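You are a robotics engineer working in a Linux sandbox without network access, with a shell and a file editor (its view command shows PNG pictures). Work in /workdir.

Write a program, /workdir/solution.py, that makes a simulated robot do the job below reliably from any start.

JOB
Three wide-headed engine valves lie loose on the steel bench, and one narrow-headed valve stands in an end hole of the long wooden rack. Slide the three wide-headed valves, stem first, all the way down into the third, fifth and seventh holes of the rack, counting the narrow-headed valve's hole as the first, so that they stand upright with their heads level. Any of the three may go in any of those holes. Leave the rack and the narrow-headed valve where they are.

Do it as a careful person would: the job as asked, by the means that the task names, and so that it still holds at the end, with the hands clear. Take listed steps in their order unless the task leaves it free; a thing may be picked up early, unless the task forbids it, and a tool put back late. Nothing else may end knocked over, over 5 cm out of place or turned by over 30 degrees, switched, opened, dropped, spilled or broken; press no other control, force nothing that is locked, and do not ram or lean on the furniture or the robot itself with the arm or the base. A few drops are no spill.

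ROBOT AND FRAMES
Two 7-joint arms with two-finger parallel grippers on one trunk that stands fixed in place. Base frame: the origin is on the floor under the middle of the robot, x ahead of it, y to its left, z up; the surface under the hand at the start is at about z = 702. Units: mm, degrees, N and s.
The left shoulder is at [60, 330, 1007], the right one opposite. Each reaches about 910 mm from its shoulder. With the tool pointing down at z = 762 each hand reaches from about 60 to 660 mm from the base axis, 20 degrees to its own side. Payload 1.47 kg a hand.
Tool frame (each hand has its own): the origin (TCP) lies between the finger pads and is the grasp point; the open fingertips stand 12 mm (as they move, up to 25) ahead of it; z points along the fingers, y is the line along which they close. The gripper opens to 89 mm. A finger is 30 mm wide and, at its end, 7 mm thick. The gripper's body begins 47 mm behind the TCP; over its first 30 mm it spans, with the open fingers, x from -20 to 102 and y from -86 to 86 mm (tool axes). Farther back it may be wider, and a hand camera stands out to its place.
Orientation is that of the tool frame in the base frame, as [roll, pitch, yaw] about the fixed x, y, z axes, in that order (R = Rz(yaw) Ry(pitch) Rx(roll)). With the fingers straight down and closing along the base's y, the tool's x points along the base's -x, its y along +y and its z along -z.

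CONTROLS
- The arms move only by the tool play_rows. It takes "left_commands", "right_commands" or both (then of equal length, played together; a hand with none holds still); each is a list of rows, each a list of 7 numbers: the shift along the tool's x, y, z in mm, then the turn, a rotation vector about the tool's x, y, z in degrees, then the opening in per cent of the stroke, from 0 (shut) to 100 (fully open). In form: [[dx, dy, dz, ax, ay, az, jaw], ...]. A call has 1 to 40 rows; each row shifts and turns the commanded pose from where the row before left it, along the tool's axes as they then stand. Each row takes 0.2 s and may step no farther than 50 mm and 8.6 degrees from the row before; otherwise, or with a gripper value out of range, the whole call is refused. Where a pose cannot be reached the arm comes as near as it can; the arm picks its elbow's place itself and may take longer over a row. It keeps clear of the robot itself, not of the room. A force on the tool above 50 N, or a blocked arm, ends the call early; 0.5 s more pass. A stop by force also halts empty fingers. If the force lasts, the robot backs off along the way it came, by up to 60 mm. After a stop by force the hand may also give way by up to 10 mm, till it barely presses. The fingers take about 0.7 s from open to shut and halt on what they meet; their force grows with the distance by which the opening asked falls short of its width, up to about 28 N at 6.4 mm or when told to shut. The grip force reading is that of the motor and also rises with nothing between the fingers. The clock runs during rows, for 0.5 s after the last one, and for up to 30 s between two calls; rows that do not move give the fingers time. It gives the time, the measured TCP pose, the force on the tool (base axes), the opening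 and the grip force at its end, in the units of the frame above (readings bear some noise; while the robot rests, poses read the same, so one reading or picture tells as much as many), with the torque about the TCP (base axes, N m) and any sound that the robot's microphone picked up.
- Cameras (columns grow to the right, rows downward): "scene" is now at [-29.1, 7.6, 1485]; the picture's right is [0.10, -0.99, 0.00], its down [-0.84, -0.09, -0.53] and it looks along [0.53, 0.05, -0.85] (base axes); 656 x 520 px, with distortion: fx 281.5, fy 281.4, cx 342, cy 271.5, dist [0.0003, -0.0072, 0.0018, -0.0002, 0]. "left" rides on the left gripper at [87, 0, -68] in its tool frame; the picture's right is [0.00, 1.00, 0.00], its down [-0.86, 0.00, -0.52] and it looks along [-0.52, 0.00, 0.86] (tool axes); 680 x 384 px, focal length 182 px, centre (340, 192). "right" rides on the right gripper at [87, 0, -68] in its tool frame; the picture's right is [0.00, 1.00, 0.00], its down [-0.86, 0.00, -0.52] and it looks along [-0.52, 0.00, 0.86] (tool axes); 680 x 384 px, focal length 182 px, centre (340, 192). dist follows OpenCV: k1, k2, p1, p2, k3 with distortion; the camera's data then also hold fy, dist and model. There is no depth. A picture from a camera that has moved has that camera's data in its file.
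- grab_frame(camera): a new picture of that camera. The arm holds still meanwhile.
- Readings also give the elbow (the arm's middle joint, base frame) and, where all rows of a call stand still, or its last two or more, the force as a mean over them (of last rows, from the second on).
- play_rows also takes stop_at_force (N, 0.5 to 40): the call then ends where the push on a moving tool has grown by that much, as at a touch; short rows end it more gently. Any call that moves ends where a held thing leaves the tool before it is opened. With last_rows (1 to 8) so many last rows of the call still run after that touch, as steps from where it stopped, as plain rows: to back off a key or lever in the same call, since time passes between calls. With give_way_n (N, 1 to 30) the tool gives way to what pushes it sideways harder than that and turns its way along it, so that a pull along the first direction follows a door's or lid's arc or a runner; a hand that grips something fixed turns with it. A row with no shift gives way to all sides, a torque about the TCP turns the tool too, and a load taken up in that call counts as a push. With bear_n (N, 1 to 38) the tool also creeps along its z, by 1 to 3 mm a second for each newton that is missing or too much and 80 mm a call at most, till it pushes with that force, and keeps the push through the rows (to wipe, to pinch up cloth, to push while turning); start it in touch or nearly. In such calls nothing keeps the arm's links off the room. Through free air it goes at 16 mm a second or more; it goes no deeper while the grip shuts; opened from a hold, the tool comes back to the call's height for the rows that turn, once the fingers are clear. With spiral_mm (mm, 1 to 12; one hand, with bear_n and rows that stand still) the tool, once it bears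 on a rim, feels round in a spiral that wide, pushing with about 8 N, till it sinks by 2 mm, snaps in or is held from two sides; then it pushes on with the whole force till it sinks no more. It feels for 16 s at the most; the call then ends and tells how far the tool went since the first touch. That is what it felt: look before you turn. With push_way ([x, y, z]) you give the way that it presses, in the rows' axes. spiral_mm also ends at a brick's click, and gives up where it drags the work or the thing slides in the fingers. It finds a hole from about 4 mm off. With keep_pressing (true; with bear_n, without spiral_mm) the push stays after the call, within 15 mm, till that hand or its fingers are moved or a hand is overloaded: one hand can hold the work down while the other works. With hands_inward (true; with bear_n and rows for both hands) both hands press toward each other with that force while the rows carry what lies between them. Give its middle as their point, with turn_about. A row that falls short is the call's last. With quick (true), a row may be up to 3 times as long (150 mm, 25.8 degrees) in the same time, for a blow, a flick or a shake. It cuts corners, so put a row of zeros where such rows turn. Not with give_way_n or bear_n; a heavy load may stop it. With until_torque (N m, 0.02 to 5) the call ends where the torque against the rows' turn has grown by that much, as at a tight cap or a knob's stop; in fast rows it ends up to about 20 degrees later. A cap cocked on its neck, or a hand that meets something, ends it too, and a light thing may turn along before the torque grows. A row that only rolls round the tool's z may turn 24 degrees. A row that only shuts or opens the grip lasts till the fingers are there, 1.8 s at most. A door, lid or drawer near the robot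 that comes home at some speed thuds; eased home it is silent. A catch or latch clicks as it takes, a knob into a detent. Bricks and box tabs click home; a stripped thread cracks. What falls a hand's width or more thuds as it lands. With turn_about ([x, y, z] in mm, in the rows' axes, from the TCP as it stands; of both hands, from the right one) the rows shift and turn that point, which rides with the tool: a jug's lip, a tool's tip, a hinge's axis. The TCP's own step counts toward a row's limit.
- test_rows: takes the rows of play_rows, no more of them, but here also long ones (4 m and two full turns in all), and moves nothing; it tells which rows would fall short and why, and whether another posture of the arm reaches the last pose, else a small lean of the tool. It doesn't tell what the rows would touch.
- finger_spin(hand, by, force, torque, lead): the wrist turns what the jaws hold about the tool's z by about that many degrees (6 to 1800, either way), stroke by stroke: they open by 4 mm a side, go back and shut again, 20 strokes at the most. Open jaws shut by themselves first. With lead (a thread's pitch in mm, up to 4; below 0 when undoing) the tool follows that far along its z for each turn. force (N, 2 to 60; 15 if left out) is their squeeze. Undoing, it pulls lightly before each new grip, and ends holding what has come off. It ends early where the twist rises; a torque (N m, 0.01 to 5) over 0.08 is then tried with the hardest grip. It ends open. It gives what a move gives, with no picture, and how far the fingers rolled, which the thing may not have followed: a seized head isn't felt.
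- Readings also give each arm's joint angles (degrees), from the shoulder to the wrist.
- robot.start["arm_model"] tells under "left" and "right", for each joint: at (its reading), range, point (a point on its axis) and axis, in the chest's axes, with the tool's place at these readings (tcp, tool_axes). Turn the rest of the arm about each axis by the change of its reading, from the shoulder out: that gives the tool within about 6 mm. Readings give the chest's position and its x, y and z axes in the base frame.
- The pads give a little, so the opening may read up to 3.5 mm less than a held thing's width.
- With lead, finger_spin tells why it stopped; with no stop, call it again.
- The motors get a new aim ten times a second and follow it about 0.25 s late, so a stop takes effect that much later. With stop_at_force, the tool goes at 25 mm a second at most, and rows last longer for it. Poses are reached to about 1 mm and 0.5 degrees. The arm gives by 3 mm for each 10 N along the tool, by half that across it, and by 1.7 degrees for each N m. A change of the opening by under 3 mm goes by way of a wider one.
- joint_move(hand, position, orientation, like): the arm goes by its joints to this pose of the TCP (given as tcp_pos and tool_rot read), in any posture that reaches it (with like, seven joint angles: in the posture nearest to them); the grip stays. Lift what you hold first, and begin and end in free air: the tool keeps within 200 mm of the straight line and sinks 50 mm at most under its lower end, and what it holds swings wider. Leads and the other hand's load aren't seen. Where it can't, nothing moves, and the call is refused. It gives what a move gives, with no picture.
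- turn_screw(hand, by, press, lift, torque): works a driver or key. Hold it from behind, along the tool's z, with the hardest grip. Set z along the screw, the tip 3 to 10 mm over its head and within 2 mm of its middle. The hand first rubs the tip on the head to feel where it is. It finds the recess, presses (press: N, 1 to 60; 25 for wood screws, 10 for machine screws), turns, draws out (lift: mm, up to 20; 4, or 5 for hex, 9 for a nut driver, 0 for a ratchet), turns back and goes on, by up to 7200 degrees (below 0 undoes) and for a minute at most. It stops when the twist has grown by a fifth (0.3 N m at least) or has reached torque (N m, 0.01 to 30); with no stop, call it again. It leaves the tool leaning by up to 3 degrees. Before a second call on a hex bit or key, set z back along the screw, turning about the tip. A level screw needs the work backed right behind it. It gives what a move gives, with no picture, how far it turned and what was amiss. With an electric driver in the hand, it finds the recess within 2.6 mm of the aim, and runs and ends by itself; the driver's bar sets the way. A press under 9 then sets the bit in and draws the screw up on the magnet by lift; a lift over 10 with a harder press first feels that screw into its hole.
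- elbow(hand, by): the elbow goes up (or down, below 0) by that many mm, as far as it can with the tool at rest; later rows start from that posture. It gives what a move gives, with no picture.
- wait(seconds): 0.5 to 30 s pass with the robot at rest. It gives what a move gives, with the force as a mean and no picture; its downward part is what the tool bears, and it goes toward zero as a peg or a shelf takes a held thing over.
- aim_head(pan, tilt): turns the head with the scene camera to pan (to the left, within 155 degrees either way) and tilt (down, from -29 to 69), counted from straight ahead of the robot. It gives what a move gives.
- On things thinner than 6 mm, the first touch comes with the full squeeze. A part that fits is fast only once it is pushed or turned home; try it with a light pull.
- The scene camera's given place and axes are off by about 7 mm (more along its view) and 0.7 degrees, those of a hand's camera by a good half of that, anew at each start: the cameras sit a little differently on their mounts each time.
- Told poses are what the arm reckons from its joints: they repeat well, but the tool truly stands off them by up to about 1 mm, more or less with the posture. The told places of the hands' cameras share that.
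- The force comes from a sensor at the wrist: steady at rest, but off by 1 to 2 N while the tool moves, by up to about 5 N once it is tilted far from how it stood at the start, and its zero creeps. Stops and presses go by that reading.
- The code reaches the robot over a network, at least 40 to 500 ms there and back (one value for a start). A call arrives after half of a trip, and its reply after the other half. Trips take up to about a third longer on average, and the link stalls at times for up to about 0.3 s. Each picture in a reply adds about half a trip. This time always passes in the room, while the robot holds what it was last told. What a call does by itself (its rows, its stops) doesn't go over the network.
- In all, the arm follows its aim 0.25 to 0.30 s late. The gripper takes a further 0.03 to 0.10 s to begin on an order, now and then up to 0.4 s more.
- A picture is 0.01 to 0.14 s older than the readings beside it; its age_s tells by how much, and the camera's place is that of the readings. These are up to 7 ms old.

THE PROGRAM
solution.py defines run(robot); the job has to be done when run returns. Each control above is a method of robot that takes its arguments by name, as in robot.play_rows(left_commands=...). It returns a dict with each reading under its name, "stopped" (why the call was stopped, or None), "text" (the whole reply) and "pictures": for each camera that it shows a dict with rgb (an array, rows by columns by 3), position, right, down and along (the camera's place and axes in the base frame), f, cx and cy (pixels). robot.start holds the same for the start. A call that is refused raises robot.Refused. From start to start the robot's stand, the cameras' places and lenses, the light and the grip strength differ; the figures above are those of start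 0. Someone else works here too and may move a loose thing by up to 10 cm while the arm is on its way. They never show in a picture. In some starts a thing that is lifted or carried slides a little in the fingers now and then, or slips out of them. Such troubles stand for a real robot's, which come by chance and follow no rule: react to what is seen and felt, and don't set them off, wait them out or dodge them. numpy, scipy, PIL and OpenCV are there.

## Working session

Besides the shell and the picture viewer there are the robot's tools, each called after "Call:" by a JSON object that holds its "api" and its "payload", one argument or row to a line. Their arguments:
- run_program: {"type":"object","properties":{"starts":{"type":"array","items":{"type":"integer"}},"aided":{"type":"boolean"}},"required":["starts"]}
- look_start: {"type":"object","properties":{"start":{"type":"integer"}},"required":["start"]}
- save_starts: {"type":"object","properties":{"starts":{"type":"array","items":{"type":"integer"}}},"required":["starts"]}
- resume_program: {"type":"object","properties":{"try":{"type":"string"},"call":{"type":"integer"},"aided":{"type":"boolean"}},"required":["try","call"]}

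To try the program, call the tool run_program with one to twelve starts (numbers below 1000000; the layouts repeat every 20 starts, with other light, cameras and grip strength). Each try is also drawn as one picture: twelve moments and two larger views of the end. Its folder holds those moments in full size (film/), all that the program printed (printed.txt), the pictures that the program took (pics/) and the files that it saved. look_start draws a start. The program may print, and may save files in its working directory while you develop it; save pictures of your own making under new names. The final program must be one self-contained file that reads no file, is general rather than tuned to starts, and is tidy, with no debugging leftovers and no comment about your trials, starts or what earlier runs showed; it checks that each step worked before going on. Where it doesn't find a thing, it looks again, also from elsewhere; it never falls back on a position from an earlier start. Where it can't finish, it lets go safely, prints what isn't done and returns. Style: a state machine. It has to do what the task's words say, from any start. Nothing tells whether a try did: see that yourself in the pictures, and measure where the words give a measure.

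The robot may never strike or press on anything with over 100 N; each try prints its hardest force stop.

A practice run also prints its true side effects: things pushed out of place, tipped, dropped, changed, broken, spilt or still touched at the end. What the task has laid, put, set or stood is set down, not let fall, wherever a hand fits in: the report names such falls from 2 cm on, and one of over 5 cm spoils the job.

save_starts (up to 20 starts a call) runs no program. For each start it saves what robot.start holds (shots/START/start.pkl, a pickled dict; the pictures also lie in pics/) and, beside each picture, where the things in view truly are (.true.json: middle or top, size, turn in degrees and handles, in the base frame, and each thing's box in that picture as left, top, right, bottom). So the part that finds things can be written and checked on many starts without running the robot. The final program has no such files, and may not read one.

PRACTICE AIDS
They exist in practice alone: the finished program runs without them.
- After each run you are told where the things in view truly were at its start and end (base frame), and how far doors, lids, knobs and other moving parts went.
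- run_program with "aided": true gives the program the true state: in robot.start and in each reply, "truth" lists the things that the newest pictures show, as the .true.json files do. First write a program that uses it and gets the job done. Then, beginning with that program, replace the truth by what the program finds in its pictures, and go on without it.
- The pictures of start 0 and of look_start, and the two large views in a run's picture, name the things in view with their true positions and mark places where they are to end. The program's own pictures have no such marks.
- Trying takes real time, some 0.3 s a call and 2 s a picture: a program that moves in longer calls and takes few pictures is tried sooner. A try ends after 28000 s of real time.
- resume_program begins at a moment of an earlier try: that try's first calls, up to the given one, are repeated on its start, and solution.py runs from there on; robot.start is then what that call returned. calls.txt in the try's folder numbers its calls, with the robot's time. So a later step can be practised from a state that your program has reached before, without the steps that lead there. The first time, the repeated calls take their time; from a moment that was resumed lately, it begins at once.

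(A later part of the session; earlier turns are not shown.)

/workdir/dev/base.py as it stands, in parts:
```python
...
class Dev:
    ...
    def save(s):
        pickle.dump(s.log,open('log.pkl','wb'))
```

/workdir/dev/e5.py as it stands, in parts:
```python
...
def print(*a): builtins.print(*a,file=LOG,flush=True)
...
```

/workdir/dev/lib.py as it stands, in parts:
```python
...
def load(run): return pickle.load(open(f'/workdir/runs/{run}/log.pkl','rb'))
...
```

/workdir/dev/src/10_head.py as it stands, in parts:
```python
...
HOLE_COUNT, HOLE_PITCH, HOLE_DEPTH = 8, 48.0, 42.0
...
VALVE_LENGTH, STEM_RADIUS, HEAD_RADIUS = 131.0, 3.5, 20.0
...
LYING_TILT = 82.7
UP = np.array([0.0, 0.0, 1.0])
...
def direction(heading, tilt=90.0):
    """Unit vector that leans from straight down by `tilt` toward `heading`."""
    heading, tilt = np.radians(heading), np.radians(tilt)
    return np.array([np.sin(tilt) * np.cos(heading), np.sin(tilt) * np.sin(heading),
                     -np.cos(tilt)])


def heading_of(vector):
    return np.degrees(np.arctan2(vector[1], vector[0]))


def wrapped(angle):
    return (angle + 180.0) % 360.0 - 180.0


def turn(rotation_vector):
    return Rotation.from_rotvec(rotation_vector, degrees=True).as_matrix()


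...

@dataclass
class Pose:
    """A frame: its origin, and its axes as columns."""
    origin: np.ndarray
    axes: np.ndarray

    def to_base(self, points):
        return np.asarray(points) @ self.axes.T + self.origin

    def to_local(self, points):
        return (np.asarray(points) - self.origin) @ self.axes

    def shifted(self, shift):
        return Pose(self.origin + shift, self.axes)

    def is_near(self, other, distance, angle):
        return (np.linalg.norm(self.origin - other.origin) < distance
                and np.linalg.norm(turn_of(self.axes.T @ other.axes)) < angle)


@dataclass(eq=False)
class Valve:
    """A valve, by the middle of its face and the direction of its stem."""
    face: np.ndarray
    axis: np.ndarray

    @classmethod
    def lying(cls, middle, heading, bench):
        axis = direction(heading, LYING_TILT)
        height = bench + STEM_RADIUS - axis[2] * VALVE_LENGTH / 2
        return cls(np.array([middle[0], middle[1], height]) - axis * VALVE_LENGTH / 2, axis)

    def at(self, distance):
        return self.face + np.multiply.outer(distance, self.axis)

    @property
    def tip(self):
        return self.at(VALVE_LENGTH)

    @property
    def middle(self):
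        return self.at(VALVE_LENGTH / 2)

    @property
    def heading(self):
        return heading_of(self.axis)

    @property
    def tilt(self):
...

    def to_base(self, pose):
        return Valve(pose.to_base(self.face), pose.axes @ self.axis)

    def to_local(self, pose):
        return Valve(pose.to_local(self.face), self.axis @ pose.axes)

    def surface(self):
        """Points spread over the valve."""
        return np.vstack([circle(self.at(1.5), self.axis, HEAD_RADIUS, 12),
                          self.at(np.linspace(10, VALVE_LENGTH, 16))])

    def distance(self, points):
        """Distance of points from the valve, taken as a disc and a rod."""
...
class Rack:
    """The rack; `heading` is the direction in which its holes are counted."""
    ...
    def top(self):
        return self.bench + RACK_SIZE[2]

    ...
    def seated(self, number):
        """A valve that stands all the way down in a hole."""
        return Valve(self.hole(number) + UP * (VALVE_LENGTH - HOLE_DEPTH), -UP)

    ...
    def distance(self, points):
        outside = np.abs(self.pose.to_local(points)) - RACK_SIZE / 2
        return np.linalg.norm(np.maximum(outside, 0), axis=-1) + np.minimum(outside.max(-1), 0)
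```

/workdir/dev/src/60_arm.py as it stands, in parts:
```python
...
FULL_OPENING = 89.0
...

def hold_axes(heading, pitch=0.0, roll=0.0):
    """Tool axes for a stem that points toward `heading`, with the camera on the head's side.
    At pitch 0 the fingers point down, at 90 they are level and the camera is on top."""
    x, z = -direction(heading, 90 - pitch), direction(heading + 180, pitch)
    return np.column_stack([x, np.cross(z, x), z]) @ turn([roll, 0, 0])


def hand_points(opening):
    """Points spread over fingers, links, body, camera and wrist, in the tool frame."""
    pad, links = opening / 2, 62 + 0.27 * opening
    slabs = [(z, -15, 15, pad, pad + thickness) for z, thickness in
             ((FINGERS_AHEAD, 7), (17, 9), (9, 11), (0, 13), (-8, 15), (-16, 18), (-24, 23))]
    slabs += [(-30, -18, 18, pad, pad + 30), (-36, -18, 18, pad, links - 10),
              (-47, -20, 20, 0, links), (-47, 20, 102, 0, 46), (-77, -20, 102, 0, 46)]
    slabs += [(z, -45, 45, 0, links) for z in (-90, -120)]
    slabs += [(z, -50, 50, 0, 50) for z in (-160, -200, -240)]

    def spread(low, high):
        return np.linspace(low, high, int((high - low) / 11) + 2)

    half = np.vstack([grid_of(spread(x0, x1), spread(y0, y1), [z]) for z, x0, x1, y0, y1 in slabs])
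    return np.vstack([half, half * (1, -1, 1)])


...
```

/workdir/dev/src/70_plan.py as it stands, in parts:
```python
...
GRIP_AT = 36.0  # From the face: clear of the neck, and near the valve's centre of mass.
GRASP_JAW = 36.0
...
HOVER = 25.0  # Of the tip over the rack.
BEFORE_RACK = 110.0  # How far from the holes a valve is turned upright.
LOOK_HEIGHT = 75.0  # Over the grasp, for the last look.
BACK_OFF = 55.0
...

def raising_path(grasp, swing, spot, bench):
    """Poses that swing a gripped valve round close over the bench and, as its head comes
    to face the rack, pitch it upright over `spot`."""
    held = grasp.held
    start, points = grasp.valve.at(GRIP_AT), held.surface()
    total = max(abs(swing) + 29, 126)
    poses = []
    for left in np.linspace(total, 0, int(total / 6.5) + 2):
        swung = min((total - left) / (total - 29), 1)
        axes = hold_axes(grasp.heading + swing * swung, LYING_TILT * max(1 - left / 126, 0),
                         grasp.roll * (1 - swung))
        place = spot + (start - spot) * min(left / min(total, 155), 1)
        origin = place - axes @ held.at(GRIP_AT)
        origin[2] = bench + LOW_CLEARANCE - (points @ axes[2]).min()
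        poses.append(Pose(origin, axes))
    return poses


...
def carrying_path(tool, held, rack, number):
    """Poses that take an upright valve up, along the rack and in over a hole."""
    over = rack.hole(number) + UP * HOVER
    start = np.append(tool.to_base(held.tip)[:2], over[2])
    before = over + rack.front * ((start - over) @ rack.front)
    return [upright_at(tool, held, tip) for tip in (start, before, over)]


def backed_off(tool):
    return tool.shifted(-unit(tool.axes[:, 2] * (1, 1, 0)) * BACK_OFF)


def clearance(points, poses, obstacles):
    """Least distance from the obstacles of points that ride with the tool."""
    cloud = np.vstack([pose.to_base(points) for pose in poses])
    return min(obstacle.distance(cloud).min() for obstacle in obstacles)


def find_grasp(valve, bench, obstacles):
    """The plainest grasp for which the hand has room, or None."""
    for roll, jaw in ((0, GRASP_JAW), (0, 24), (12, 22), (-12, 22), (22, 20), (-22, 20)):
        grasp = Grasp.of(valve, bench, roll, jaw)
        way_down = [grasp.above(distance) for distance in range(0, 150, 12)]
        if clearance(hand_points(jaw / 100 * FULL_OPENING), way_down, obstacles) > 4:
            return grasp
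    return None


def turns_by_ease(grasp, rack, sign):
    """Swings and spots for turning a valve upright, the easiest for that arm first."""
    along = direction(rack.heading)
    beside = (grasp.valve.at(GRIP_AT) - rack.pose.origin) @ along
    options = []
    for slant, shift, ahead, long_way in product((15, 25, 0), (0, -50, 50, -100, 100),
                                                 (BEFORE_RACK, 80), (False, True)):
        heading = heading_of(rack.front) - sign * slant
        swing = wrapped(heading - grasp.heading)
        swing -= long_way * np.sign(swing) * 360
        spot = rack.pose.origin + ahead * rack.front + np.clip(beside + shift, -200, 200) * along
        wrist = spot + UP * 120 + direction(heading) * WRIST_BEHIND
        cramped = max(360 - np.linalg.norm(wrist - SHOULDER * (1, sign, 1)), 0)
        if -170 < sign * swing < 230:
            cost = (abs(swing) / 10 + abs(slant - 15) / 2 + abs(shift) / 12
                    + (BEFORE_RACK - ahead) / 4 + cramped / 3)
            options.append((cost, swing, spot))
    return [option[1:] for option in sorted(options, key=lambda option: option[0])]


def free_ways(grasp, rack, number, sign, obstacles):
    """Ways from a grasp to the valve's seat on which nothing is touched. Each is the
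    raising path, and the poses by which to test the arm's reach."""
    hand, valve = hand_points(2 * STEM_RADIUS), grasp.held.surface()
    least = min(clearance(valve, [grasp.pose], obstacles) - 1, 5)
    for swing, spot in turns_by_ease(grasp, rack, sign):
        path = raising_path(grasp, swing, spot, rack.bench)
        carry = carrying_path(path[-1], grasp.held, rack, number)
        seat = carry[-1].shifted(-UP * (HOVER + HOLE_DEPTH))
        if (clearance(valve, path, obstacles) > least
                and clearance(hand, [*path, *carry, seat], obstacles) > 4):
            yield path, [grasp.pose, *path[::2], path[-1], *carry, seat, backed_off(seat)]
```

```bash
cd /workdir/dev; cat src/40_lying.py src/50_upright.py; cat tail_dev.py build.sh lib.py brief.py
```

```text
# ---------------------------------------------------------------- finding lying valves

HEAD_PROFILE = ((0, 19), (1, 20), (2.5, 20), (5, 14.5), (8, 9.5), (12, 6.3))


def valve_outline(view, valve):
    """Points of a valve's outline and their normals in the picture: of the head, and of
    either side of the stem."""
    rings = np.vstack([circle(valve.at(s), valve.axis, r, 24) for s, r in HEAD_PROFILE])
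    pixels = view.project(rings).astype(np.float32)
    hull = cv2.convexHull(pixels, returnPoints=False)[:, 0]
    hull = np.append(hull, hull[0])
    way = np.append(0, np.cumsum(np.linalg.norm(np.diff(pixels[hull], axis=0), axis=1)))
    marks = np.linspace(0, way[-1], 32, endpoint=False)
    head = np.column_stack([np.interp(marks, way, column) for column in rings[hull].T])
    head_normals = outward(view.project(head))
    sideways = unit(np.cross(valve.axis, valve.middle - view.pose.origin))
    stem_way = unit(view.project(valve.tip) - view.project(valve.face))
    off_stem = (np.abs((head - valve.face) @ sideways) > 7) | (head_normals @ stem_way < 0)
    stem = valve.at(np.linspace(30, VALVE_LENGTH - 2, 18))
    stem_normals = np.tile(normals_of(stem_way), (len(stem), 1))
    return [(head[off_stem], head_normals[off_stem]),
            (stem + STEM_RADIUS * sideways, stem_normals),
            (stem - STEM_RADIUS * sideways, stem_normals)]


def match_lying(view, valve, bench, alongs, acrosses, turns):
    """The best of the valve's shifted and turned copies, with its score from 0 to 1."""
    middle, heading = valve.middle, valve.heading
    along, across, swing = (grid.ravel() for grid in np.meshgrid(alongs, acrosses, turns))
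    shifts = np.outer(along, direction(heading)) + np.outer(across, direction(heading + 90))
    swings = turn(np.outer(swing, UP))
    parts = [(view.project((points - middle) @ swings.transpose(0, 2, 1)
                           + (middle + shifts)[:, None]), normals)
             for points, normals in valve_outline(view, valve)]
    head, left, right = (view.edge_evidence(*part).mean(axis=1) for part in parts)
    rim, normals = parts[0]
    inside = rim + (rim.mean(axis=1, keepdims=True) - rim) * 0.35
    darker = sample(view.shade, rim + 3 * normals, 0) - sample(view.shade, inside, 0)
    head = 0.6 * head + 0.4 * np.clip(darker / 0.12, 0, 1).mean(axis=1)
    head *= 1 - sample(view.wooden, inside, 0).mean(axis=1)
    scores = np.sqrt(head * (left + right) / 2)
    best = scores > scores.max() - 0.015
    best &= np.linalg.norm(shifts - shifts[scores.argmax()], axis=1) < 6
    return scores.max(), Valve.lying(middle + shifts[best].mean(axis=0),
                                     heading + swing[best].mean(), bench)


def bare_around(view, valve, on_rack):
    """Share of the ground on either side of the stem that is bare bench."""
    sides = np.outer([-22, -14, 14, 22], direction(valve.heading + 90))
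    pixels = view.project(valve.at(np.linspace(40, VALVE_LENGTH + 5, 16))[:, None] + sides)
    in_sight = view.shows(pixels) & (sample(on_rack, pixels, 0) == 0)
    return np.where(in_sight, sample(view.bare, pixels, 0), 0.7).mean()


def same_stem(one, other):
    """Whether two matches lie on one line and overlap."""
    offset = (other.at(np.linspace(0, VALVE_LENGTH, 14)) - one.middle)[:, :2]
    return np.sum((np.abs(offset @ direction(one.heading)[:2]) < VALVE_LENGTH / 2)
                  & (np.abs(offset @ direction(one.heading + 90)[:2]) < 8)) >= 4


def spot_stems(view, bench, on_rack):
    """Middles and headings of thin straight things on the bench near the camera."""
    cell, height = 1.5, bench + 8
    reach = view.pose.origin[2] - height + 70
    low, high = view.pose.origin[:2] - reach, view.pose.origin[:2] + reach
    top, seen, places = view.top_view(view.shade, low, high, height, cell)
    pixels = view.project(places)
    seen &= sample(on_rack, pixels, 0) == 0
    slope = slope_of(blurred(top, 0.8))[..., ::-1] * seen[..., None]
    offsets = square_grid(28, cell)
    headings = np.arange(0, 180, 4)
    scores = []
    for heading in headings:
        bar = ((np.abs(offsets @ direction(heading)[:2]) < 40)
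               & (np.abs(offsets @ direction(heading + 90)[:2]) < 6)).astype(np.float32)
        strength = edge_strength(slope, heading + 90, 0.05)
        rising, falling = (cv2.filter2D(np.maximum(sign * strength, 0), -1, bar / bar.sum())
                           for sign in (-1, 1))
        scores.append(np.minimum(rising, falling))
    bare = cv2.blur(np.where(seen, sample(view.bare, pixels, 0), 0.7), (41, 41))
    best, scores = np.argmax(scores, axis=0), np.max(scores, axis=0) * bare ** 2
    stems = []
    while len(stems) < 10 and scores.max() > 0.03:
        peak = np.unravel_index(scores.argmax(), scores.shape)
        heading = headings[best[peak]]
        stems.append((places[peak], heading))
        offset = places - places[peak]
        scores[(np.abs(offset @ direction(heading)) < 70)
               & (np.abs(offset @ direction(heading + 90)) < 12)] = 0
    return stems


def find_lying(view, rack):
    """The valves that lie on the bench in a hand's picture, the plainest first."""
    on_rack = rack_shadow(view, rack, 1)
    matches = []
    for (place, heading), sign in product(spot_stems(view, rack.bench, on_rack), (-1, 1)):
        way = sign * direction(heading)
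        thick, thin = (view.at_height(view.project(place + step * way), rack.bench + height)
                       for step, height in ((-40, 15), (40, 5)))
        valve = Valve.lying((thick + thin) / 2 - 15 * way, heading_of(thin - thick), rack.bench)
        _, valve = match_lying(view, valve, rack.bench, np.arange(-45, 46, 2.0),
                               np.arange(-4, 5, 2.0), np.arange(-6, 7, 2.0))
        score, valve = match_lying(view, valve, rack.bench, np.arange(-5, 6, 1.0),
                                   np.arange(-3, 3.1, 0.75), np.arange(-3, 3.1, 1.0))
        score -= 0.4 * (1 - bare_around(view, valve, on_rack))
        if score > 0.76 and rack.distance(valve.surface()).min() > -8:
            matches.append((score, valve))
    valves = []
    for _, valve in sorted(matches, key=lambda match: -match[0]):
        if not any(same_stem(other, valve) for other in valves):
            valves.append(valve)
    return valves


# ---------------------------------------------------------------- finding upright valves

GLINT_AT, GLINT_RADIUS = 126.5, 2.9  # Where the groove near the tip catches the light.


def grid_of(*ranges):
    return np.array(list(product(*ranges)))


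def match_face(view, valve, shifts):
    """The shifted copy of a valve whose dark face fits best, with its score from 0 to 1."""
    ring = circle(valve.face, valve.axis, FACE_RADIUS, 40)
    normals = outward(view.project(ring))
    pixels = view.project(ring + shifts[:, None])
    rise = sample(view.shade, pixels + 1.5 * normals) - sample(view.shade, pixels - 1.5 * normals)
    scores = np.clip(rise / 0.25, -0.3, 1).mean(axis=1) + 0.05 * rise.mean(axis=1)
    return scores.max(), Valve(valve.face + shifts[scores.argmax()], valve.axis)


def find_glint(view, valve):
    """The bright spot near a held valve's tip, moved onto the stem's middle line, or None."""
    window = np.round(view.project(valve.at(GLINT_AT))) + grid_of(range(-2, 3), range(-28, 19))
    around = np.array([(-2.5, 0), (2.5, 0), (-2, -2), (2, -2), (0, -3), (0, -6)])
    contrast = sample(view.grey, window) - sample(view.grey, window[:, None] + around).max(axis=1)
    if contrast.max() < 0.12 * np.median(view.grey):
        return None
    spot = window[contrast.argmax()] + grid_of(range(-2, 3), range(-2, 2))
    brightness = sample(view.grey, spot)
    weight = np.maximum(brightness - (brightness.max() + brightness.min()) / 2, 0)
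    glint = weight @ spot / weight.sum()
    stem = glint - np.outer(range(3, 9), (0, 1))
    sides = [steepest_rise(view.rgb[..., 0], stem + (4 * side, 0),
                           np.tile((side, 0), (len(stem), 1)), 2.5)[0] for side in (-1, 1)]
    return np.array([np.median(sides[0][:, 0] + sides[1][:, 0]) / 2, glint[1]])


def fit_valve(view, valve, end_misses):
    """Fit a valve to the edge of its face and to what `end_misses` knows of its other end.
    None if the picture doesn't bear it out."""
    first, second = square_to(valve.axis)
    spokes = circle(np.zeros(3), valve.axis, FACE_RADIUS, 48)

    def model(values):
        return Valve(valve.face + values[:3],
                     unit(valve.axis + (values[3] * first + values[4] * second) / VALVE_LENGTH))

    def ring(values):
        fitted = model(values)
        square = unit(spokes - np.outer(spokes @ fitted.axis, fitted.axis))
        return view.project(fitted.face + FACE_RADIUS * square)

    def costs(values, found, normals, weights):
        miss = np.sum((ring(values) - found) * normals, axis=1)
        robust = np.sign(miss) * 0.5 * np.sqrt(np.log1p((miss / 0.5) ** 2))
        return np.concatenate([robust * weights, end_misses(model(values))])

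    values = np.zeros(5)
    for reach in (4, 2.5, 2):
        normals = outward(ring(values))
        found, strength = steepest_rise(view.grey, ring(values), normals, reach)
        weights = np.sqrt(np.clip(strength / (0.1 * np.median(view.grey)) - 0.3, 0, 1))
        values = least_squares(costs, values, args=(found, normals, weights)).x
    close = np.abs(np.sum((ring(values) - found) * normals, axis=1)) < 0.8
    return model(values) if np.mean(close & (weights > 0.4)) > 0.5 else None


def find_held(view, tool, guess):
    """The upright valve between the fingers, which may have slid from `guess`, or None."""
    shifts = grid_of(np.arange(-22, 13, 1.5), np.arange(-3, 3.1, 1.0), np.arange(-12, 19, 1.5))
    swung = [Valve(guess.face, turn(tool.axes[:, 1] * angle) @ guess.axis)
             for angle in (-14, -7, 0, 7, 14)]
    score, valve = max((match_face(view, valve, shifts @ tool.axes.T) for valve in swung),
                       key=lambda match: match[0])
    glint = find_glint(view, valve) if score > 0.5 else None
    if glint is None:
        return None

    def glint_misses(valve):
        toward = view.pose.origin - valve.face
        toward = unit(toward - (toward @ valve.axis) * valve.axis)
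        return 4 * (view.project(valve.at(GLINT_AT) + GLINT_RADIUS * toward) - glint)

    return fit_valve(view, valve, glint_misses)


def find_hole(view, guess):
    """The dark mouth of the hole nearest to `guess`, seen from above, or None."""
    shifts = grid_of(np.arange(-14, 14.1, 0.5), np.arange(-14, 14.1, 0.5), [0])
    away = unit((guess - view.pose.origin) * (1, 1, 0))
    spokes = circle(np.zeros(3), UP, 1.0, 24)
    spokes = spokes[spokes @ away < 0.75]  # The held valve hides the far side.
    red = np.log(blurred(view.rgb[..., 0], 0.6) + 15)
    core, rim = (sample(red, view.project(guess + shifts[:, None] + radius * spokes))
                 for radius in (2.5, 6.5))
    contrast = np.percentile(rim, 20, axis=1) - core.mean(axis=1)
    if contrast.max() < 0.5:
        return None
    centre = guess + shifts[contrast.argmax()]
    for _ in range(2):
        pixels = view.project(centre + 4.5 * spokes)
        found, _ = steepest_rise(view.rgb[..., 0], pixels, unit(pixels - view.project(centre)), 2.5)
        radii = [np.linalg.norm(view.at_height(pixel, guess[2]) - centre) for pixel in found]
        terms = np.column_stack([spokes[:, :2], np.ones(len(spokes))])
        centre = centre + np.append(np.linalg.lstsq(terms, radii, rcond=None)[0][:2], 0)
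    return centre


def face_over(view, rack, number, radius=FACE_RADIUS):
    """From 0 to 1: a smooth dark disc is where the face of a valve seated in that hole
    would be."""
    face = rack.seated(number).face
    spokes = circle(np.zeros(3), UP, radius + 0.5, 32)
    if view.shows(view.project(face + 1.3 * spokes)).mean() < 0.9:
        return 0.0
    faces = face + grid_of(np.arange(-9, 9.1, 1.0), np.arange(-9, 9.1, 1.0), [0])[:, None]
    rim = view.edge_evidence(view.project(faces + spokes), outward(view.project(face + spokes)))
    inside = view.project(faces + np.vstack([0.3 * spokes, 0.7 * spokes]))
    plain = sample(view.smooth * (1 - view.wooden), inside, 0)
    return np.max(rim.mean(axis=1) * plain.mean(axis=1))


# ======== development harness ========
import pickle, time, builtins, traceback
_LOGF = open('log.txt', 'w')
def _log(*a): builtins.print(*a, file=_LOGF, flush=True)
class _Proxy:
    def __init__(s, r): s._r = r; s.last = r.start; s.pics = []; s.state = ''; s.truth = r.start.get('truth'); s.job = None
    def __getattr__(s, k):
        f = getattr(s._r, k)
        if k not in ('play_rows', 'joint_move', 'grab_frame', 'test_rows', 'aim_head'): return f
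        def call(**kw):
            try: r = f(**kw)
            except s._r.Refused as e:
                _log('   REFUSED', k, str(e)[:200]); raise
            if r.get('truth'): s.truth = r['truth']
            if k == 'grab_frame':
                cam = kw['camera']; j = s.job
                s.pics.append(dict(tag=s.state, cam=cam, pic=r['pictures'][cam], state={a: b for a, b in s.last.items() if a not in ('pictures', 'arm_model')},
                                   reply={a: b for a, b in r.items() if a != 'pictures'}, mount=j.arm and j.arm.mount,
                                   rack=j.rack and (j.rack.x, j.rack.y, j.rack.heading, j.rack.bench), held=j.held and (j.held.face, j.held.axis), number=j.number))
            elif k == 'test_rows':
                if 'fall short' in r['text']: _log('   test:', r['text'][:110].replace('\n', ' '))
            else:
                s.last = r
                if r['stopped']:
                    h = s.job.arm.side
                    _log('   stop:', r['stopped'][:90], r[h + '_tcp_pos'], r[h + '_ft_force'])
            return r
        return call
def run(robot):
    np.set_printoptions(precision=1, suppress=True, linewidth=200)
    P = _Proxy(robot); job = Job(P); P.job = job
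    def near(p):
        vs = [t for t in (P.truth or []) if t['name'] == 'inlet valve']
        if not vs: return ''
        t = min(vs, key=lambda t: np.linalg.norm(t['centre'] - p)); return f"true {t['centre']} t{t['tilt']}"
    def wrap(name):
        f = getattr(job, name)
        def g():
            P.state = name; t = time.process_time(); n0 = len(P.pics)
            try:
                if name in HOOKS: HOOKS[name](job)
                r = f()
            except (Trouble, robot.Refused) as e:
                _log(f"{P.last['clock']:.0f} {name} TROUBLE {str(e)[:100]} pics {n0}-{len(P.pics)-1}"); raise
            a = job.arm; x = ''
            if name == 'calibrate': x = f'{a.side} rack {job.rack.x:.1f} {job.rack.y:.1f} {job.rack.heading:.1f} {job.rack.bench:.1f} mount {a.mount}'
            if name == 'survey': x = f'filled {sorted(job.filled)} lying ' + ' '.join(f'{v.middle[:2]}h{v.heading:.0f}' for v in job.lying)
            if name == 'inspect' and job.grasp: x = f'{job.valve.middle[:2]} h{job.valve.heading:.0f} roll {job.grasp.roll} jaw {job.grasp.jaw} hole {job.number} {near(job.valve.middle)}'
            if name in ('take', 'carry', 'align', 'insert') and job.held:
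                v = job.held.to_base(a.pose); x = f'face {job.held.face} tip {job.held.tip} mid {v.middle} tilt {v.tilt:.1f} {near(v.middle)}'
                if name == 'align': x += f' mouth {job.mouth[:2]} off {(job.mouth-job.rack.hole(job.number))[:2]}'
            if name in ('turn_upright', 'insert'): x += f" J {np.round(a.reading[a.side + '_joint angles']).astype(int)}"
            if name == 'release': x = near(job.rack.seated(job.number).middle)
            if name != 'choose' or r is not State.INSPECT:
                _log(f"{P.last['clock']:.0f} {name}>{r.name} p{n0}-{len(P.pics)-1} cpu{time.process_time()-t:.0f} {x}")
            return r
        setattr(job, name, g)
    for name in STATES: wrap(name)
    try: job.run()
    except Exception:
        _log(traceback.format_exc()); builtins.print('CRASH')
    finally: pickle.dump(P.pics, open('log.pkl', 'wb'))
STATES = 'locate calibrate survey choose inspect take turn_upright carry align insert release reseat recover'.split()
HOOKS = {}
#!/bin/bash
cd /workdir/dev
if [ "$1" = final ]; then cat src/*.py > ../solution.py; else cat src/*.py tail_dev.py $2 > ../solution.py; fi
python3 -m py_compile ../solution.py && rm -rf ../__pycache__ && wc -l ../solution.py
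import glob,pickle,sys
for f in sorted(glob.glob('/workdir/dev/src/*.py')): exec(compile(open(f).read(),f,'exec'))
np.set_printoptions(precision=2,suppress=True,linewidth=160)
def load(run): return pickle.load(open(f'/workdir/runs/{run}/log.pkl','rb'))
def true_rack(truth):
    for t in truth:
        if t['name']=='wooden valve rack': return Rack(t['centre'][0],t['centre'][1],t['yaw']+90)
import sys,re,glob
for d in sorted(glob.glob(f'/workdir/runs/{sys.argv[1]}_start*'),key=lambda d:int(d.split('start')[1])):
    print('==',d.split('/')[-1]); nt=0
    for l in open(d+'/log.txt'):
        l=l.rstrip()
        if 'test:' in l: nt+=1; continue
        if nt: print(f'   ({nt} tests short)'); nt=0
        m=re.match(r'(\d+) (\w+)>(\w+) p(\d+)-(-?\d+)',l)
        if m:
            st,to,n=m[2],m[3],int(m[5])-int(m[4])+1
            normal={'locate':'CALIBRATE','inspect':'GRASP','take':'RAISE','turn_upright':'CARRY','carry':'ALIGN','align':'INSERT','insert':'RELEASE','recover':'SURVEY','choose':'FINISH','reseat':'ALIGN'}
            if normal.get(st)==to and n<=(2 if st=='align' else 1):
                f=re.search(r'face \[ *([-\d.]+) +[-\d.]+ +([-\d.]+)',l)
                if st=='align' and f and (abs(float(f[1])-36)>2.5 or abs(float(f[2])-5)>3): print('   slid',l[:90])
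                continue
            if st=='survey' and n==1 and 'h' in l and all(abs(int(h)-2)<4 for h in re.findall(r'\]h(-?\d+)',l)): continue
            if st=='release' and to=='SURVEY' and l.endswith('t0'): continue
        if 'the force on the tool changed' in l and re.search(r'80\d\.\d\]',l): continue
        print(l[:170])
```

```bash
cd /workdir; python3 dev/brief.py 010 | sed -n '/start9/,$p'; tail -25 runs/010_start9/log.txt | cut -c1-220; ls runs/010_start9 runs/010_start9/pics | head -60
```

```text
== 010_start9
16 calibrate>SURVEY p1-3 cpu1 left rack 480.6 -52.2 270.1 701.6 mount [ 1.  -0.4 -3.1 -0.  -0.1  0.1]
55 align>INSERT p8-10 cpu1 face [36.2 -0.1  6.5] tip [-94.   -0.5  21.5] mid [ 479.  -171.4  842.3] tilt 0.3 true [479.0, -172.0, 842.0] t0 mouth [ 479.1 -172.1] off [-1.
   (16 tests short)
149 inspect>CHOOSE p22-22 cpu2 [353.9  66.4] h2 roll 0 jaw 36.0 hole 3 true [354.0, 67.0, 714.0] t83
149 choose>CALIBRATE p23-22 cpu0
165 calibrate>SURVEY p23-25 cpu1 right rack 481.6 -51.0 270.0 703.0 mount [ 3.  -0.5  6.7 -0.1  0.2  0.2]
   stop: stopped in row 23 (right hand): the held thing left the tool; the commanded pose is now th [346.0, 62.0, 793.5] [0.3, -0.7, -0.1]
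194 turn_upright TROUBLE the valve slipped out of the fingers pics 29-28
200 survey>CHOOSE p29-29 cpu3 filled [5, 7] lying [385.2   9.8]h-133
   test: left hand would fall short: row 18, 19, 24 (row 18: the arm would meet the robot's body; short by 4.0 mm and 3
   test: left hand would fall short: row 17, 18, 23 (row 17: the arm would meet the robot's body; short by 3.0 mm and 3
   test: left hand would fall short: row 24 (row 24: the arm would meet the robot's body; short by 37.0 mm and 0.0 degr
   test: left hand would fall short: row 17, 18, 23 (row 17: the arm would meet the robot's body; short by 2.0 mm and 4
   test: left hand would fall short: row 18, 19, 24 (row 18: the arm would meet the robot's body; short by 1.0 mm and 4
   test: left hand would fall short: row 18, 19, 24 (row 18: the arm would meet the robot's body; short by 4.0 mm and 4
   test: left hand would fall short: row 17 (row 17: the arm would meet the robot's body; short by 3.0 mm and 3.0 degre
   test: left hand would fall short: row 17, 18, 23 (row 17: the arm would meet the robot's body; short by 3.0 mm and 4
   test: left hand would fall short: row 18, 19, 24 (row 18: the arm would meet the robot's body; short by 3.0 mm and 4
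   test: left hand would fall short: row 15, 16, 17, 18, 21, 22, 23 (row 15: the arm would meet the robot's body; short
   test: left hand would fall short: row 17 (row 17: the arm would meet the robot's body; short by 3.0 mm and 3.0 degre
   test: left hand would fall short: row 17 (row 17: the arm would meet the robot's body; short by 3.0 mm and 4.0 degre
   test: left hand would fall short: row 17 (row 17: the arm would meet the robot's body; short by 2.0 mm and 4.0 degre
   test: left hand would fall short: row 17 (row 17: the arm would meet the robot's body; short by 3.0 mm and 4.0 degre
149 inspect>CHOOSE p22-22 cpu2 [353.9  66.4] h2 roll 0 jaw 36.0 hole 3 true [354.0, 67.0, 714.0] t83
149 choose>CALIBRATE p23-22 cpu0 
165 calibrate>SURVEY p23-25 cpu1 right rack 481.6 -51.0 270.0 703.0 mount [ 3.  -0.5  6.7 -0.1  0.2  0.2]
168 survey>CHOOSE p26-26 cpu2 filled [5, 7] lying [357.3  67.6]h2
179 inspect>GRASP p27-27 cpu2 [355.4  68.2] h2 roll 0 jaw 36.0 hole 3 true [354.0, 67.0, 714.0] t83
188 take>RAISE p28-28 cpu0 face [36.5  0.   3.5] tip [-93.4   0.   20.1] mid [354.4  67.5 717.8] tilt 82.7 true [354.0, 67.0, 714.0] t83
   stop: stopped in row 23 (right hand): the held thing left the tool; the commanded pose is now th [346.0, 62.0, 793.5] [0.3, -0.7, -0.1]
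194 turn_upright TROUBLE the valve slipped out of the fingers pics 29-28
196 recover>SURVEY p29-28 cpu0 
200 survey>CHOOSE p29-29 cpu3 filled [5, 7] lying [385.2   9.8]h-133
200 choose>FINISH p30-29 cpu0 
runs/010_start9:
calls.txt
film
film.png
log.pkl
log.txt
pics
printed.txt
solution.py

runs/010_start9/pics:
000_left.json
000_left.png
000_right.json
000_right.png
000_scene.json
000_scene.png
001_scene.json
001_scene.png
009_left.json
009_left.png
013_left.json
013_left.png
017_left.json
017_left.png
020_left.json
020_left.png
028_left.json
028_left.png
033_left.json
033_left.png
038_left.json
038_left.png
040_left.json
040_left.png
042_left.json
042_left.png
045_left.json
045_left.png
049_left.json
049_left.png
053_left.json
053_left.png
059_left.json
059_left.png
067_left.json
067_left.png
072_left.json
072_left.png
077_left.json
077_left.png
079_left.json
079_left.png
081_left.json
081_left.png
085_left.json
085_left.png
088_left.json
088_left.png
094_left.json
```

```bash
cd /workdir/dev; cat > /tmp/a.py <<'E'
exec(open('/workdir/dev/lib.py').read())
from PIL import Image
L=load('010_start9')
Image.fromarray(L[29]['pic']['rgb']).resize((1360,768),Image.LANCZOS).save('/tmp/p29.png')
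for t in L[29]['reply']['truth']: print(t['name'],t['centre'],t.get('size'),t.get('tilt'),t.get('yaw'))
E
python3 /tmp/a.py; cat kin.py
```

```text
inlet valve [384.0, 12.0, 714.0] [40.0, 40.0, 131.0] 83 134.0
class Kin:
    def __init__(s,model,chest_pos,chest_axes):
        C=np.array(chest_axes,float).T; c=np.array(chest_pos,float)
        s.at=np.array(model['at'],float); s.lim=np.array(model['range'],float)
        s.pt=np.array(model['point'],float)@C.T+c
        s.ax=np.array([unit(C@a) for a in model['axis']])
        s.tcp=C@np.array(model['tcp'],float)+c
        s.R=Rot.from_matrix(C@np.array(model['tool_axes'],float).T).as_matrix()
    def fk(s,q):
        R=np.eye(3); t=np.zeros(3); P=[];A=[]
        turns=Rot.from_rotvec(s.ax*np.radians(np.asarray(q)-s.at)[:,None]).as_matrix()
        for i in range(7):
            P.append(R@s.pt[i]+t); A.append(R@s.ax[i])
            t=t+R@(s.pt[i]-turns[i]@s.pt[i]); R=R@turns[i]
        return R@s.tcp+t,R@s.R,np.array(P),np.array(A)
    def ik(s,p,R,q,iters=60):
        q=np.array(q,float); mid=s.lim.mean(1); half=(s.lim[:,1]-s.lim[:,0])/2
        for it in range(iters):
            t,Q,P,A=s.fk(q)
            e=np.r_[(p-t)/300,Rot.from_matrix(R@Q.T).as_rotvec()]
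            J=np.vstack([np.cross(A,t-P).T/300,A.T])
            Ji=J.T@np.linalg.inv(J@J.T+1e-4*np.eye(6))
            u=(q-mid)/half
            null=(np.eye(7)-Ji@J)@(-0.5*u**5)*(it<iters-8)
            dq=np.degrees(Ji@e+null); dq*=min(1,25/max(1e-9,abs(dq).max()))
            q=np.clip(q+dq,s.lim[:,0],s.lim[:,1])
        return q,np.linalg.norm(e)
    def margin(s,q): return min((q-s.lim[:,0]).min(),(s.lim[:,1]-q).min())Traceback (most recent call last):
  File "/tmp/a.py", line 5, in <module>
    for t in L[29]['reply']['truth']: print(t['name'],t['centre'],t.get('size'),t.get('tilt'),t.get('yaw'))
                                                      ~^^^^^^^^^^
KeyError: 'centre'
```

View /tmp/p29.png

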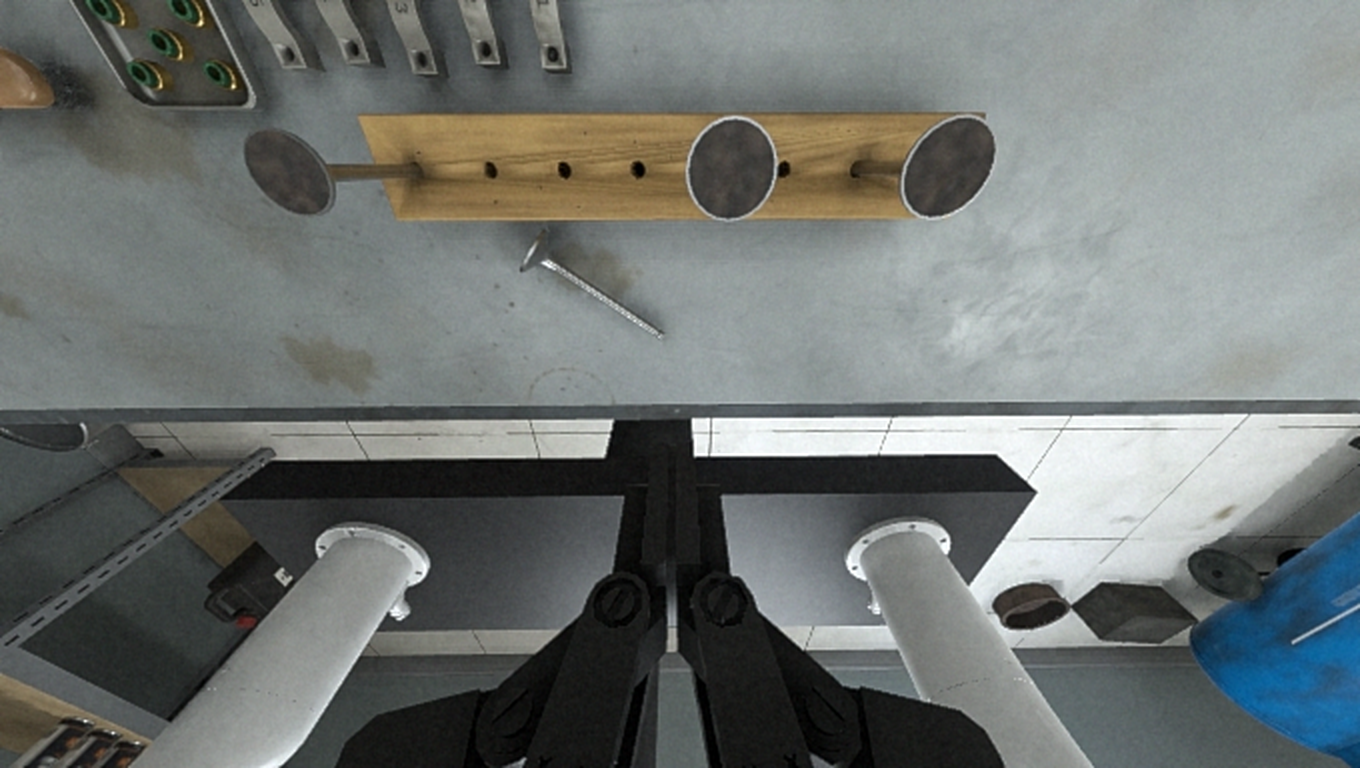

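```bash
cd /workdir/dev; cp -r src /tmp/src_v1; python3 - <<'E'
import re
p='src/10_head.py'; s=open(p).read()
s=s.replace('''def heading_of(vector):''','''def hold_axes(heading, pitch=0.0, roll=0.0):
    """Tool axes for a stem that points toward `heading`, with the camera on the head's side.
    At pitch 0 the fingers point down, at 90 they are level and the camera is on top."""
    x, z = -direction(heading, 90 - pitch), direction(heading + 180, pitch)
    return np.column_stack([x, np.cross(z, x), z]) @ turn([roll, 0, 0])


def heading_of(vector):''')
s=s.replace('''    @classmethod
    def lying(cls, middle, heading, bench):
        axis = direction(heading, LYING_TILT)
        height = bench + STEM_RADIUS - axis[2] * VALVE_LENGTH / 2
        return cls(np.array([middle[0], middle[1], height]) - axis * VALVE_LENGTH / 2, axis)
''','''    @classmethod
    def about(cls, middle, heading, tilt):
        axis = direction(heading, tilt)
        return cls(middle - axis * VALVE_LENGTH / 2, axis)

    @classmethod
    def lying(cls, middle, heading, bench, tilt=LYING_TILT):
        """A valve that touches the bench with its tip, the rim of its head or both."""
        rise, run = np.cos(np.radians(tilt)), np.sin(np.radians(tilt))
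        height = max(STEM_RADIUS * run + rise * VALVE_LENGTH / 2,
                     HEAD_RADIUS * run - rise * VALVE_LENGTH / 2)
        return cls.about(np.array([middle[0], middle[1], bench + height]), heading, tilt)
''')
s=s.replace('''    def to_base(self, pose):
        return Valve(''','''    @property
    def frame(self):
        return Pose(self.face, hold_axes(self.heading, 90 - self.tilt))

    def to_base(self, pose):
        return Valve(''')
open(p,'w').write(s)

p='src/60_arm.py'; s=open(p).read()
a=s.index('def hold_axes'); b=s.index('def hand_points')
s=s[:a]+s[b:]
open(p,'w').write(s)

p='src/70_plan.py'; s=open(p).read()
a=s.index('@dataclass\nclass Grasp'); b=s.index('def raising_path')
s=s[:a]+'''@dataclass
class Grasp:
    """How the hand takes a loose valve."""
    valve: Valve
    roll: float
    jaw: float
    pose: Pose

    @classmethod
    def of(cls, valve, roll, jaw, at, camera_side):
        """`at` counts from the face; the camera is on the head's side at 0, the tip's at 180."""
        flat = Valve.lying((0, 0), 0, 0)
        pose = Pose(flat.at(at), hold_axes(camera_side, 0, roll))
        lowest = pose.to_base(hand_points(jaw / 100 * FULL_OPENING))[:, 2].min()
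        pose = pose.shifted(pose.axes[:, 2] * (1.5 - lowest) / pose.axes[2, 2])
        return cls(flat, roll, jaw, pose).moved_to(valve)

    def moved_to(self, valve):
        start, end = self.valve.frame, valve.frame
        pose = Pose(end.to_base(start.to_local(self.pose.origin)),
                    end.axes @ start.axes.T @ self.pose.axes)
        return replace(self, valve=valve, pose=pose)

    @property
    def held(self):
        return self.valve.to_local(self.pose)

    def above(self, distance):
        return self.pose.shifted(-self.pose.axes[:, 2] * distance)

    def room(self, obstacles):
        """How far the hand keeps from the obstacles on its way down."""
        way_down = [self.above(distance) for distance in range(0, 150, 12)]
        return clearance(hand_points(self.jaw / 100 * FULL_OPENING), way_down, obstacles)


'''+s[b:]
s=s.replace("hold_axes(grasp.heading + swing","hold_axes(grasp.valve.heading + swing").replace("wrapped(heading - grasp.heading)","wrapped(heading - grasp.valve.heading)")
a=s.index('def find_grasp'); b=s.index('def turns_by_ease')
s=s[:a]+'''def find_grasp(valve, obstacles, direct):
    """The plainest grasp for which the hand has room, or None. A direct one serves to put
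    the valve in its hole; any other only to move it into the open."""
    if direct:
        fingers = [(0, GRASP_JAW), (0, 24), (12, 22), (-12, 22), (22, 20), (-22, 20)]
        places = [(GRIP_AT, 0)] if abs(valve.tilt - LYING_TILT) < 1 else []
    else:
        fingers = [(0, GRASP_JAW), (0, 24), *product((15, -15, 28, -28, 40, -40), [20])]
        places = list(product((45, 65, 85, 100), (180, 0)))
    grasps = (Grasp.of(valve, *how, *where) for how, where in product(fingers, places))
    return next((grasp for grasp in grasps if grasp.room(obstacles) > 4), None)


'''+s[b:]
a=s.index('def free_ways')
s=s[:a]+'''def is_free(grasp, poses, obstacles):
    """Whether hand and valve touch nothing in these poses that they don't touch now."""
    valve = grasp.held.surface()
    least = min(clearance(valve, [grasp.pose], obstacles) - 1, 5)
    return (clearance(valve, poses, obstacles) > least
            and clearance(hand_points(2 * STEM_RADIUS), poses, obstacles) > 4)


def ways_to_hole(grasp, rack, number, sign, obstacles):
    """Free ways from a grasp to the valve's seat. Each is the raising path, and the poses
    by which to test the arm's reach."""
    for swing, spot in turns_by_ease(grasp, rack, sign):
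        path = raising_path(grasp, swing, spot, rack.bench)
        carry = carrying_path(path[-1], grasp.held, rack, number)
        seat = carry[-1].shifted(-UP * (HOVER + HOLE_DEPTH))
        if (is_free(grasp, path, obstacles)
                and clearance(hand_points(2 * STEM_RADIUS), [*carry, seat], obstacles) > 4):
            yield path, [grasp.pose, *path[::2], path[-1], *carry, seat, backed_off(seat)]


def moving_path(grasp, target, lift):
    """Poses that lift a gripped valve and take it to where it hovers over `target`."""
    start, swing = grasp.valve, wrapped(target.heading - grasp.valve.heading)
    poses = []
    for share in np.linspace(0, 1, 16):
        middle = start.middle + (target.middle - start.middle) * (share, share, share ** 2)
        valve = Valve.about(middle + UP * lift, start.heading + swing * share ** 2,
                            start.tilt + (target.tilt - start.tilt) * share ** 2)
        poses.append(grasp.moved_to(valve).pose)
    return poses


def ways_into_open(grasp, rack, obstacles):
    """Free ways that lay a valve before the rack, where a direct grasp has ample room.
    Each is the moving path with its end on the bench, and the poses to test."""
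    along = direction(rack.heading)
    beside = (grasp.valve.middle - rack.pose.origin) @ along
    options = sorted(product((0, 35, -35, 70, -70, 105, -105, 140, -140), range(-180, 181, 40)),
                     key=lambda option: abs(option[0]) + abs(option[1] - beside))
    ends = [grasp.moved_to(Valve.lying(rack.pose.origin + IN_THE_OPEN * rack.front + aside * along,
                                       grasp.valve.heading + swing, rack.bench))
            for swing, aside in options]
    ends = list(islice((end for end in ends if end.room(obstacles) > 8 and Grasp.of(
        end.valve, 0, GRASP_JAW, GRIP_AT, 0).room(obstacles) > 15), 12))
    for lift, end in product((10, 30, 70, 165), ends):
        path = moving_path(grasp, end.valve, lift)
        if is_free(grasp, path, obstacles):
            yield [*path, end.pose], [grasp.pose, *path[::3], end.pose, end.above(LOOK_HEIGHT)]
'''
s=s.replace('''LOOK_HEIGHT =''','''IN_THE_OPEN = 125.0  # How far from the holes a valve is laid that was hard to get at.
LOOK_HEIGHT =''')
open(p,'w').write(s)
E
cat > t_mc.py <<'E'
exec(open('/workdir/dev/lib.py').read())
import time,collections
from multiprocessing import Pool
rack=Rack(480,-52,270)
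def one(seed):
    rng=np.random.default_rng(seed)
    filled=[(),(7,),(5,7),(3,5)][seed%4]
    obs=[rack,*[rack.seated(n) for n in (1,*filled)]]
    while True:
        v=Valve.lying((rng.uniform(300,445),rng.uniform(-250,150)),rng.uniform(-180,180),702)
        if rack.distance(v.surface()).min()>0: break
    t=time.process_time()
    g=find_grasp(v,obs,True); num=[n for n in (3,5,7) if n not in filled][0]
    if g and any(next(ways_to_hole(g,rack,num,s,obs),None) for s in (1,-1)): return 'direct',v,g,time.process_time()-t
    g2=find_grasp(v,obs,False)
    if not g2: return 'nograsp',v,None,time.process_time()-t
    w=next(ways_into_open(g2,rack,obs),None)
    return ('moved' if w else 'noway'),v,g2,time.process_time()-t
if __name__=='__main__':
    R=Pool().map(one,range(400))
    print(collections.Counter(r[0] for r in R))
    for k in ('direct','moved','nograsp','noway'):
        ts=[r[3] for r in R if r[0]==k]
        if ts: print(k,np.mean(ts),max(ts),collections.Counter(r[2].roll for r in R if r[0]==k and r[2]))
    for r in R:
        if r[0] in('nograsp','noway'): print(r[0],r[1].middle[:2],round(r[1].heading),'face',r[1].face[:2],'tip',r[1].tip[:2])
E
nproc; OMP_NUM_THREADS=1 timeout 550 python3 t_mc.py
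```

```text
2
Counter({'direct': 373, 'moved': 25, 'nograsp': 2})
direct 0.04078952187935656 0.6383373859999999 Counter({0: 309, 12: 25, -12: 21, 22: 9, -22: 9})
moved 0.8562559802400003 2.1783259690000003 Counter({0: 22, 40: 2, 15: 1})
nograsp 0.6714186869999996 0.8332108089999997 Counter()
nograsp [434.95 125.02] -80 face [423.76 189.02] tip [446.14  61.03]
nograsp [437.96 111.05] 68 face [413.55  50.84] tip [462.37 171.26]
```

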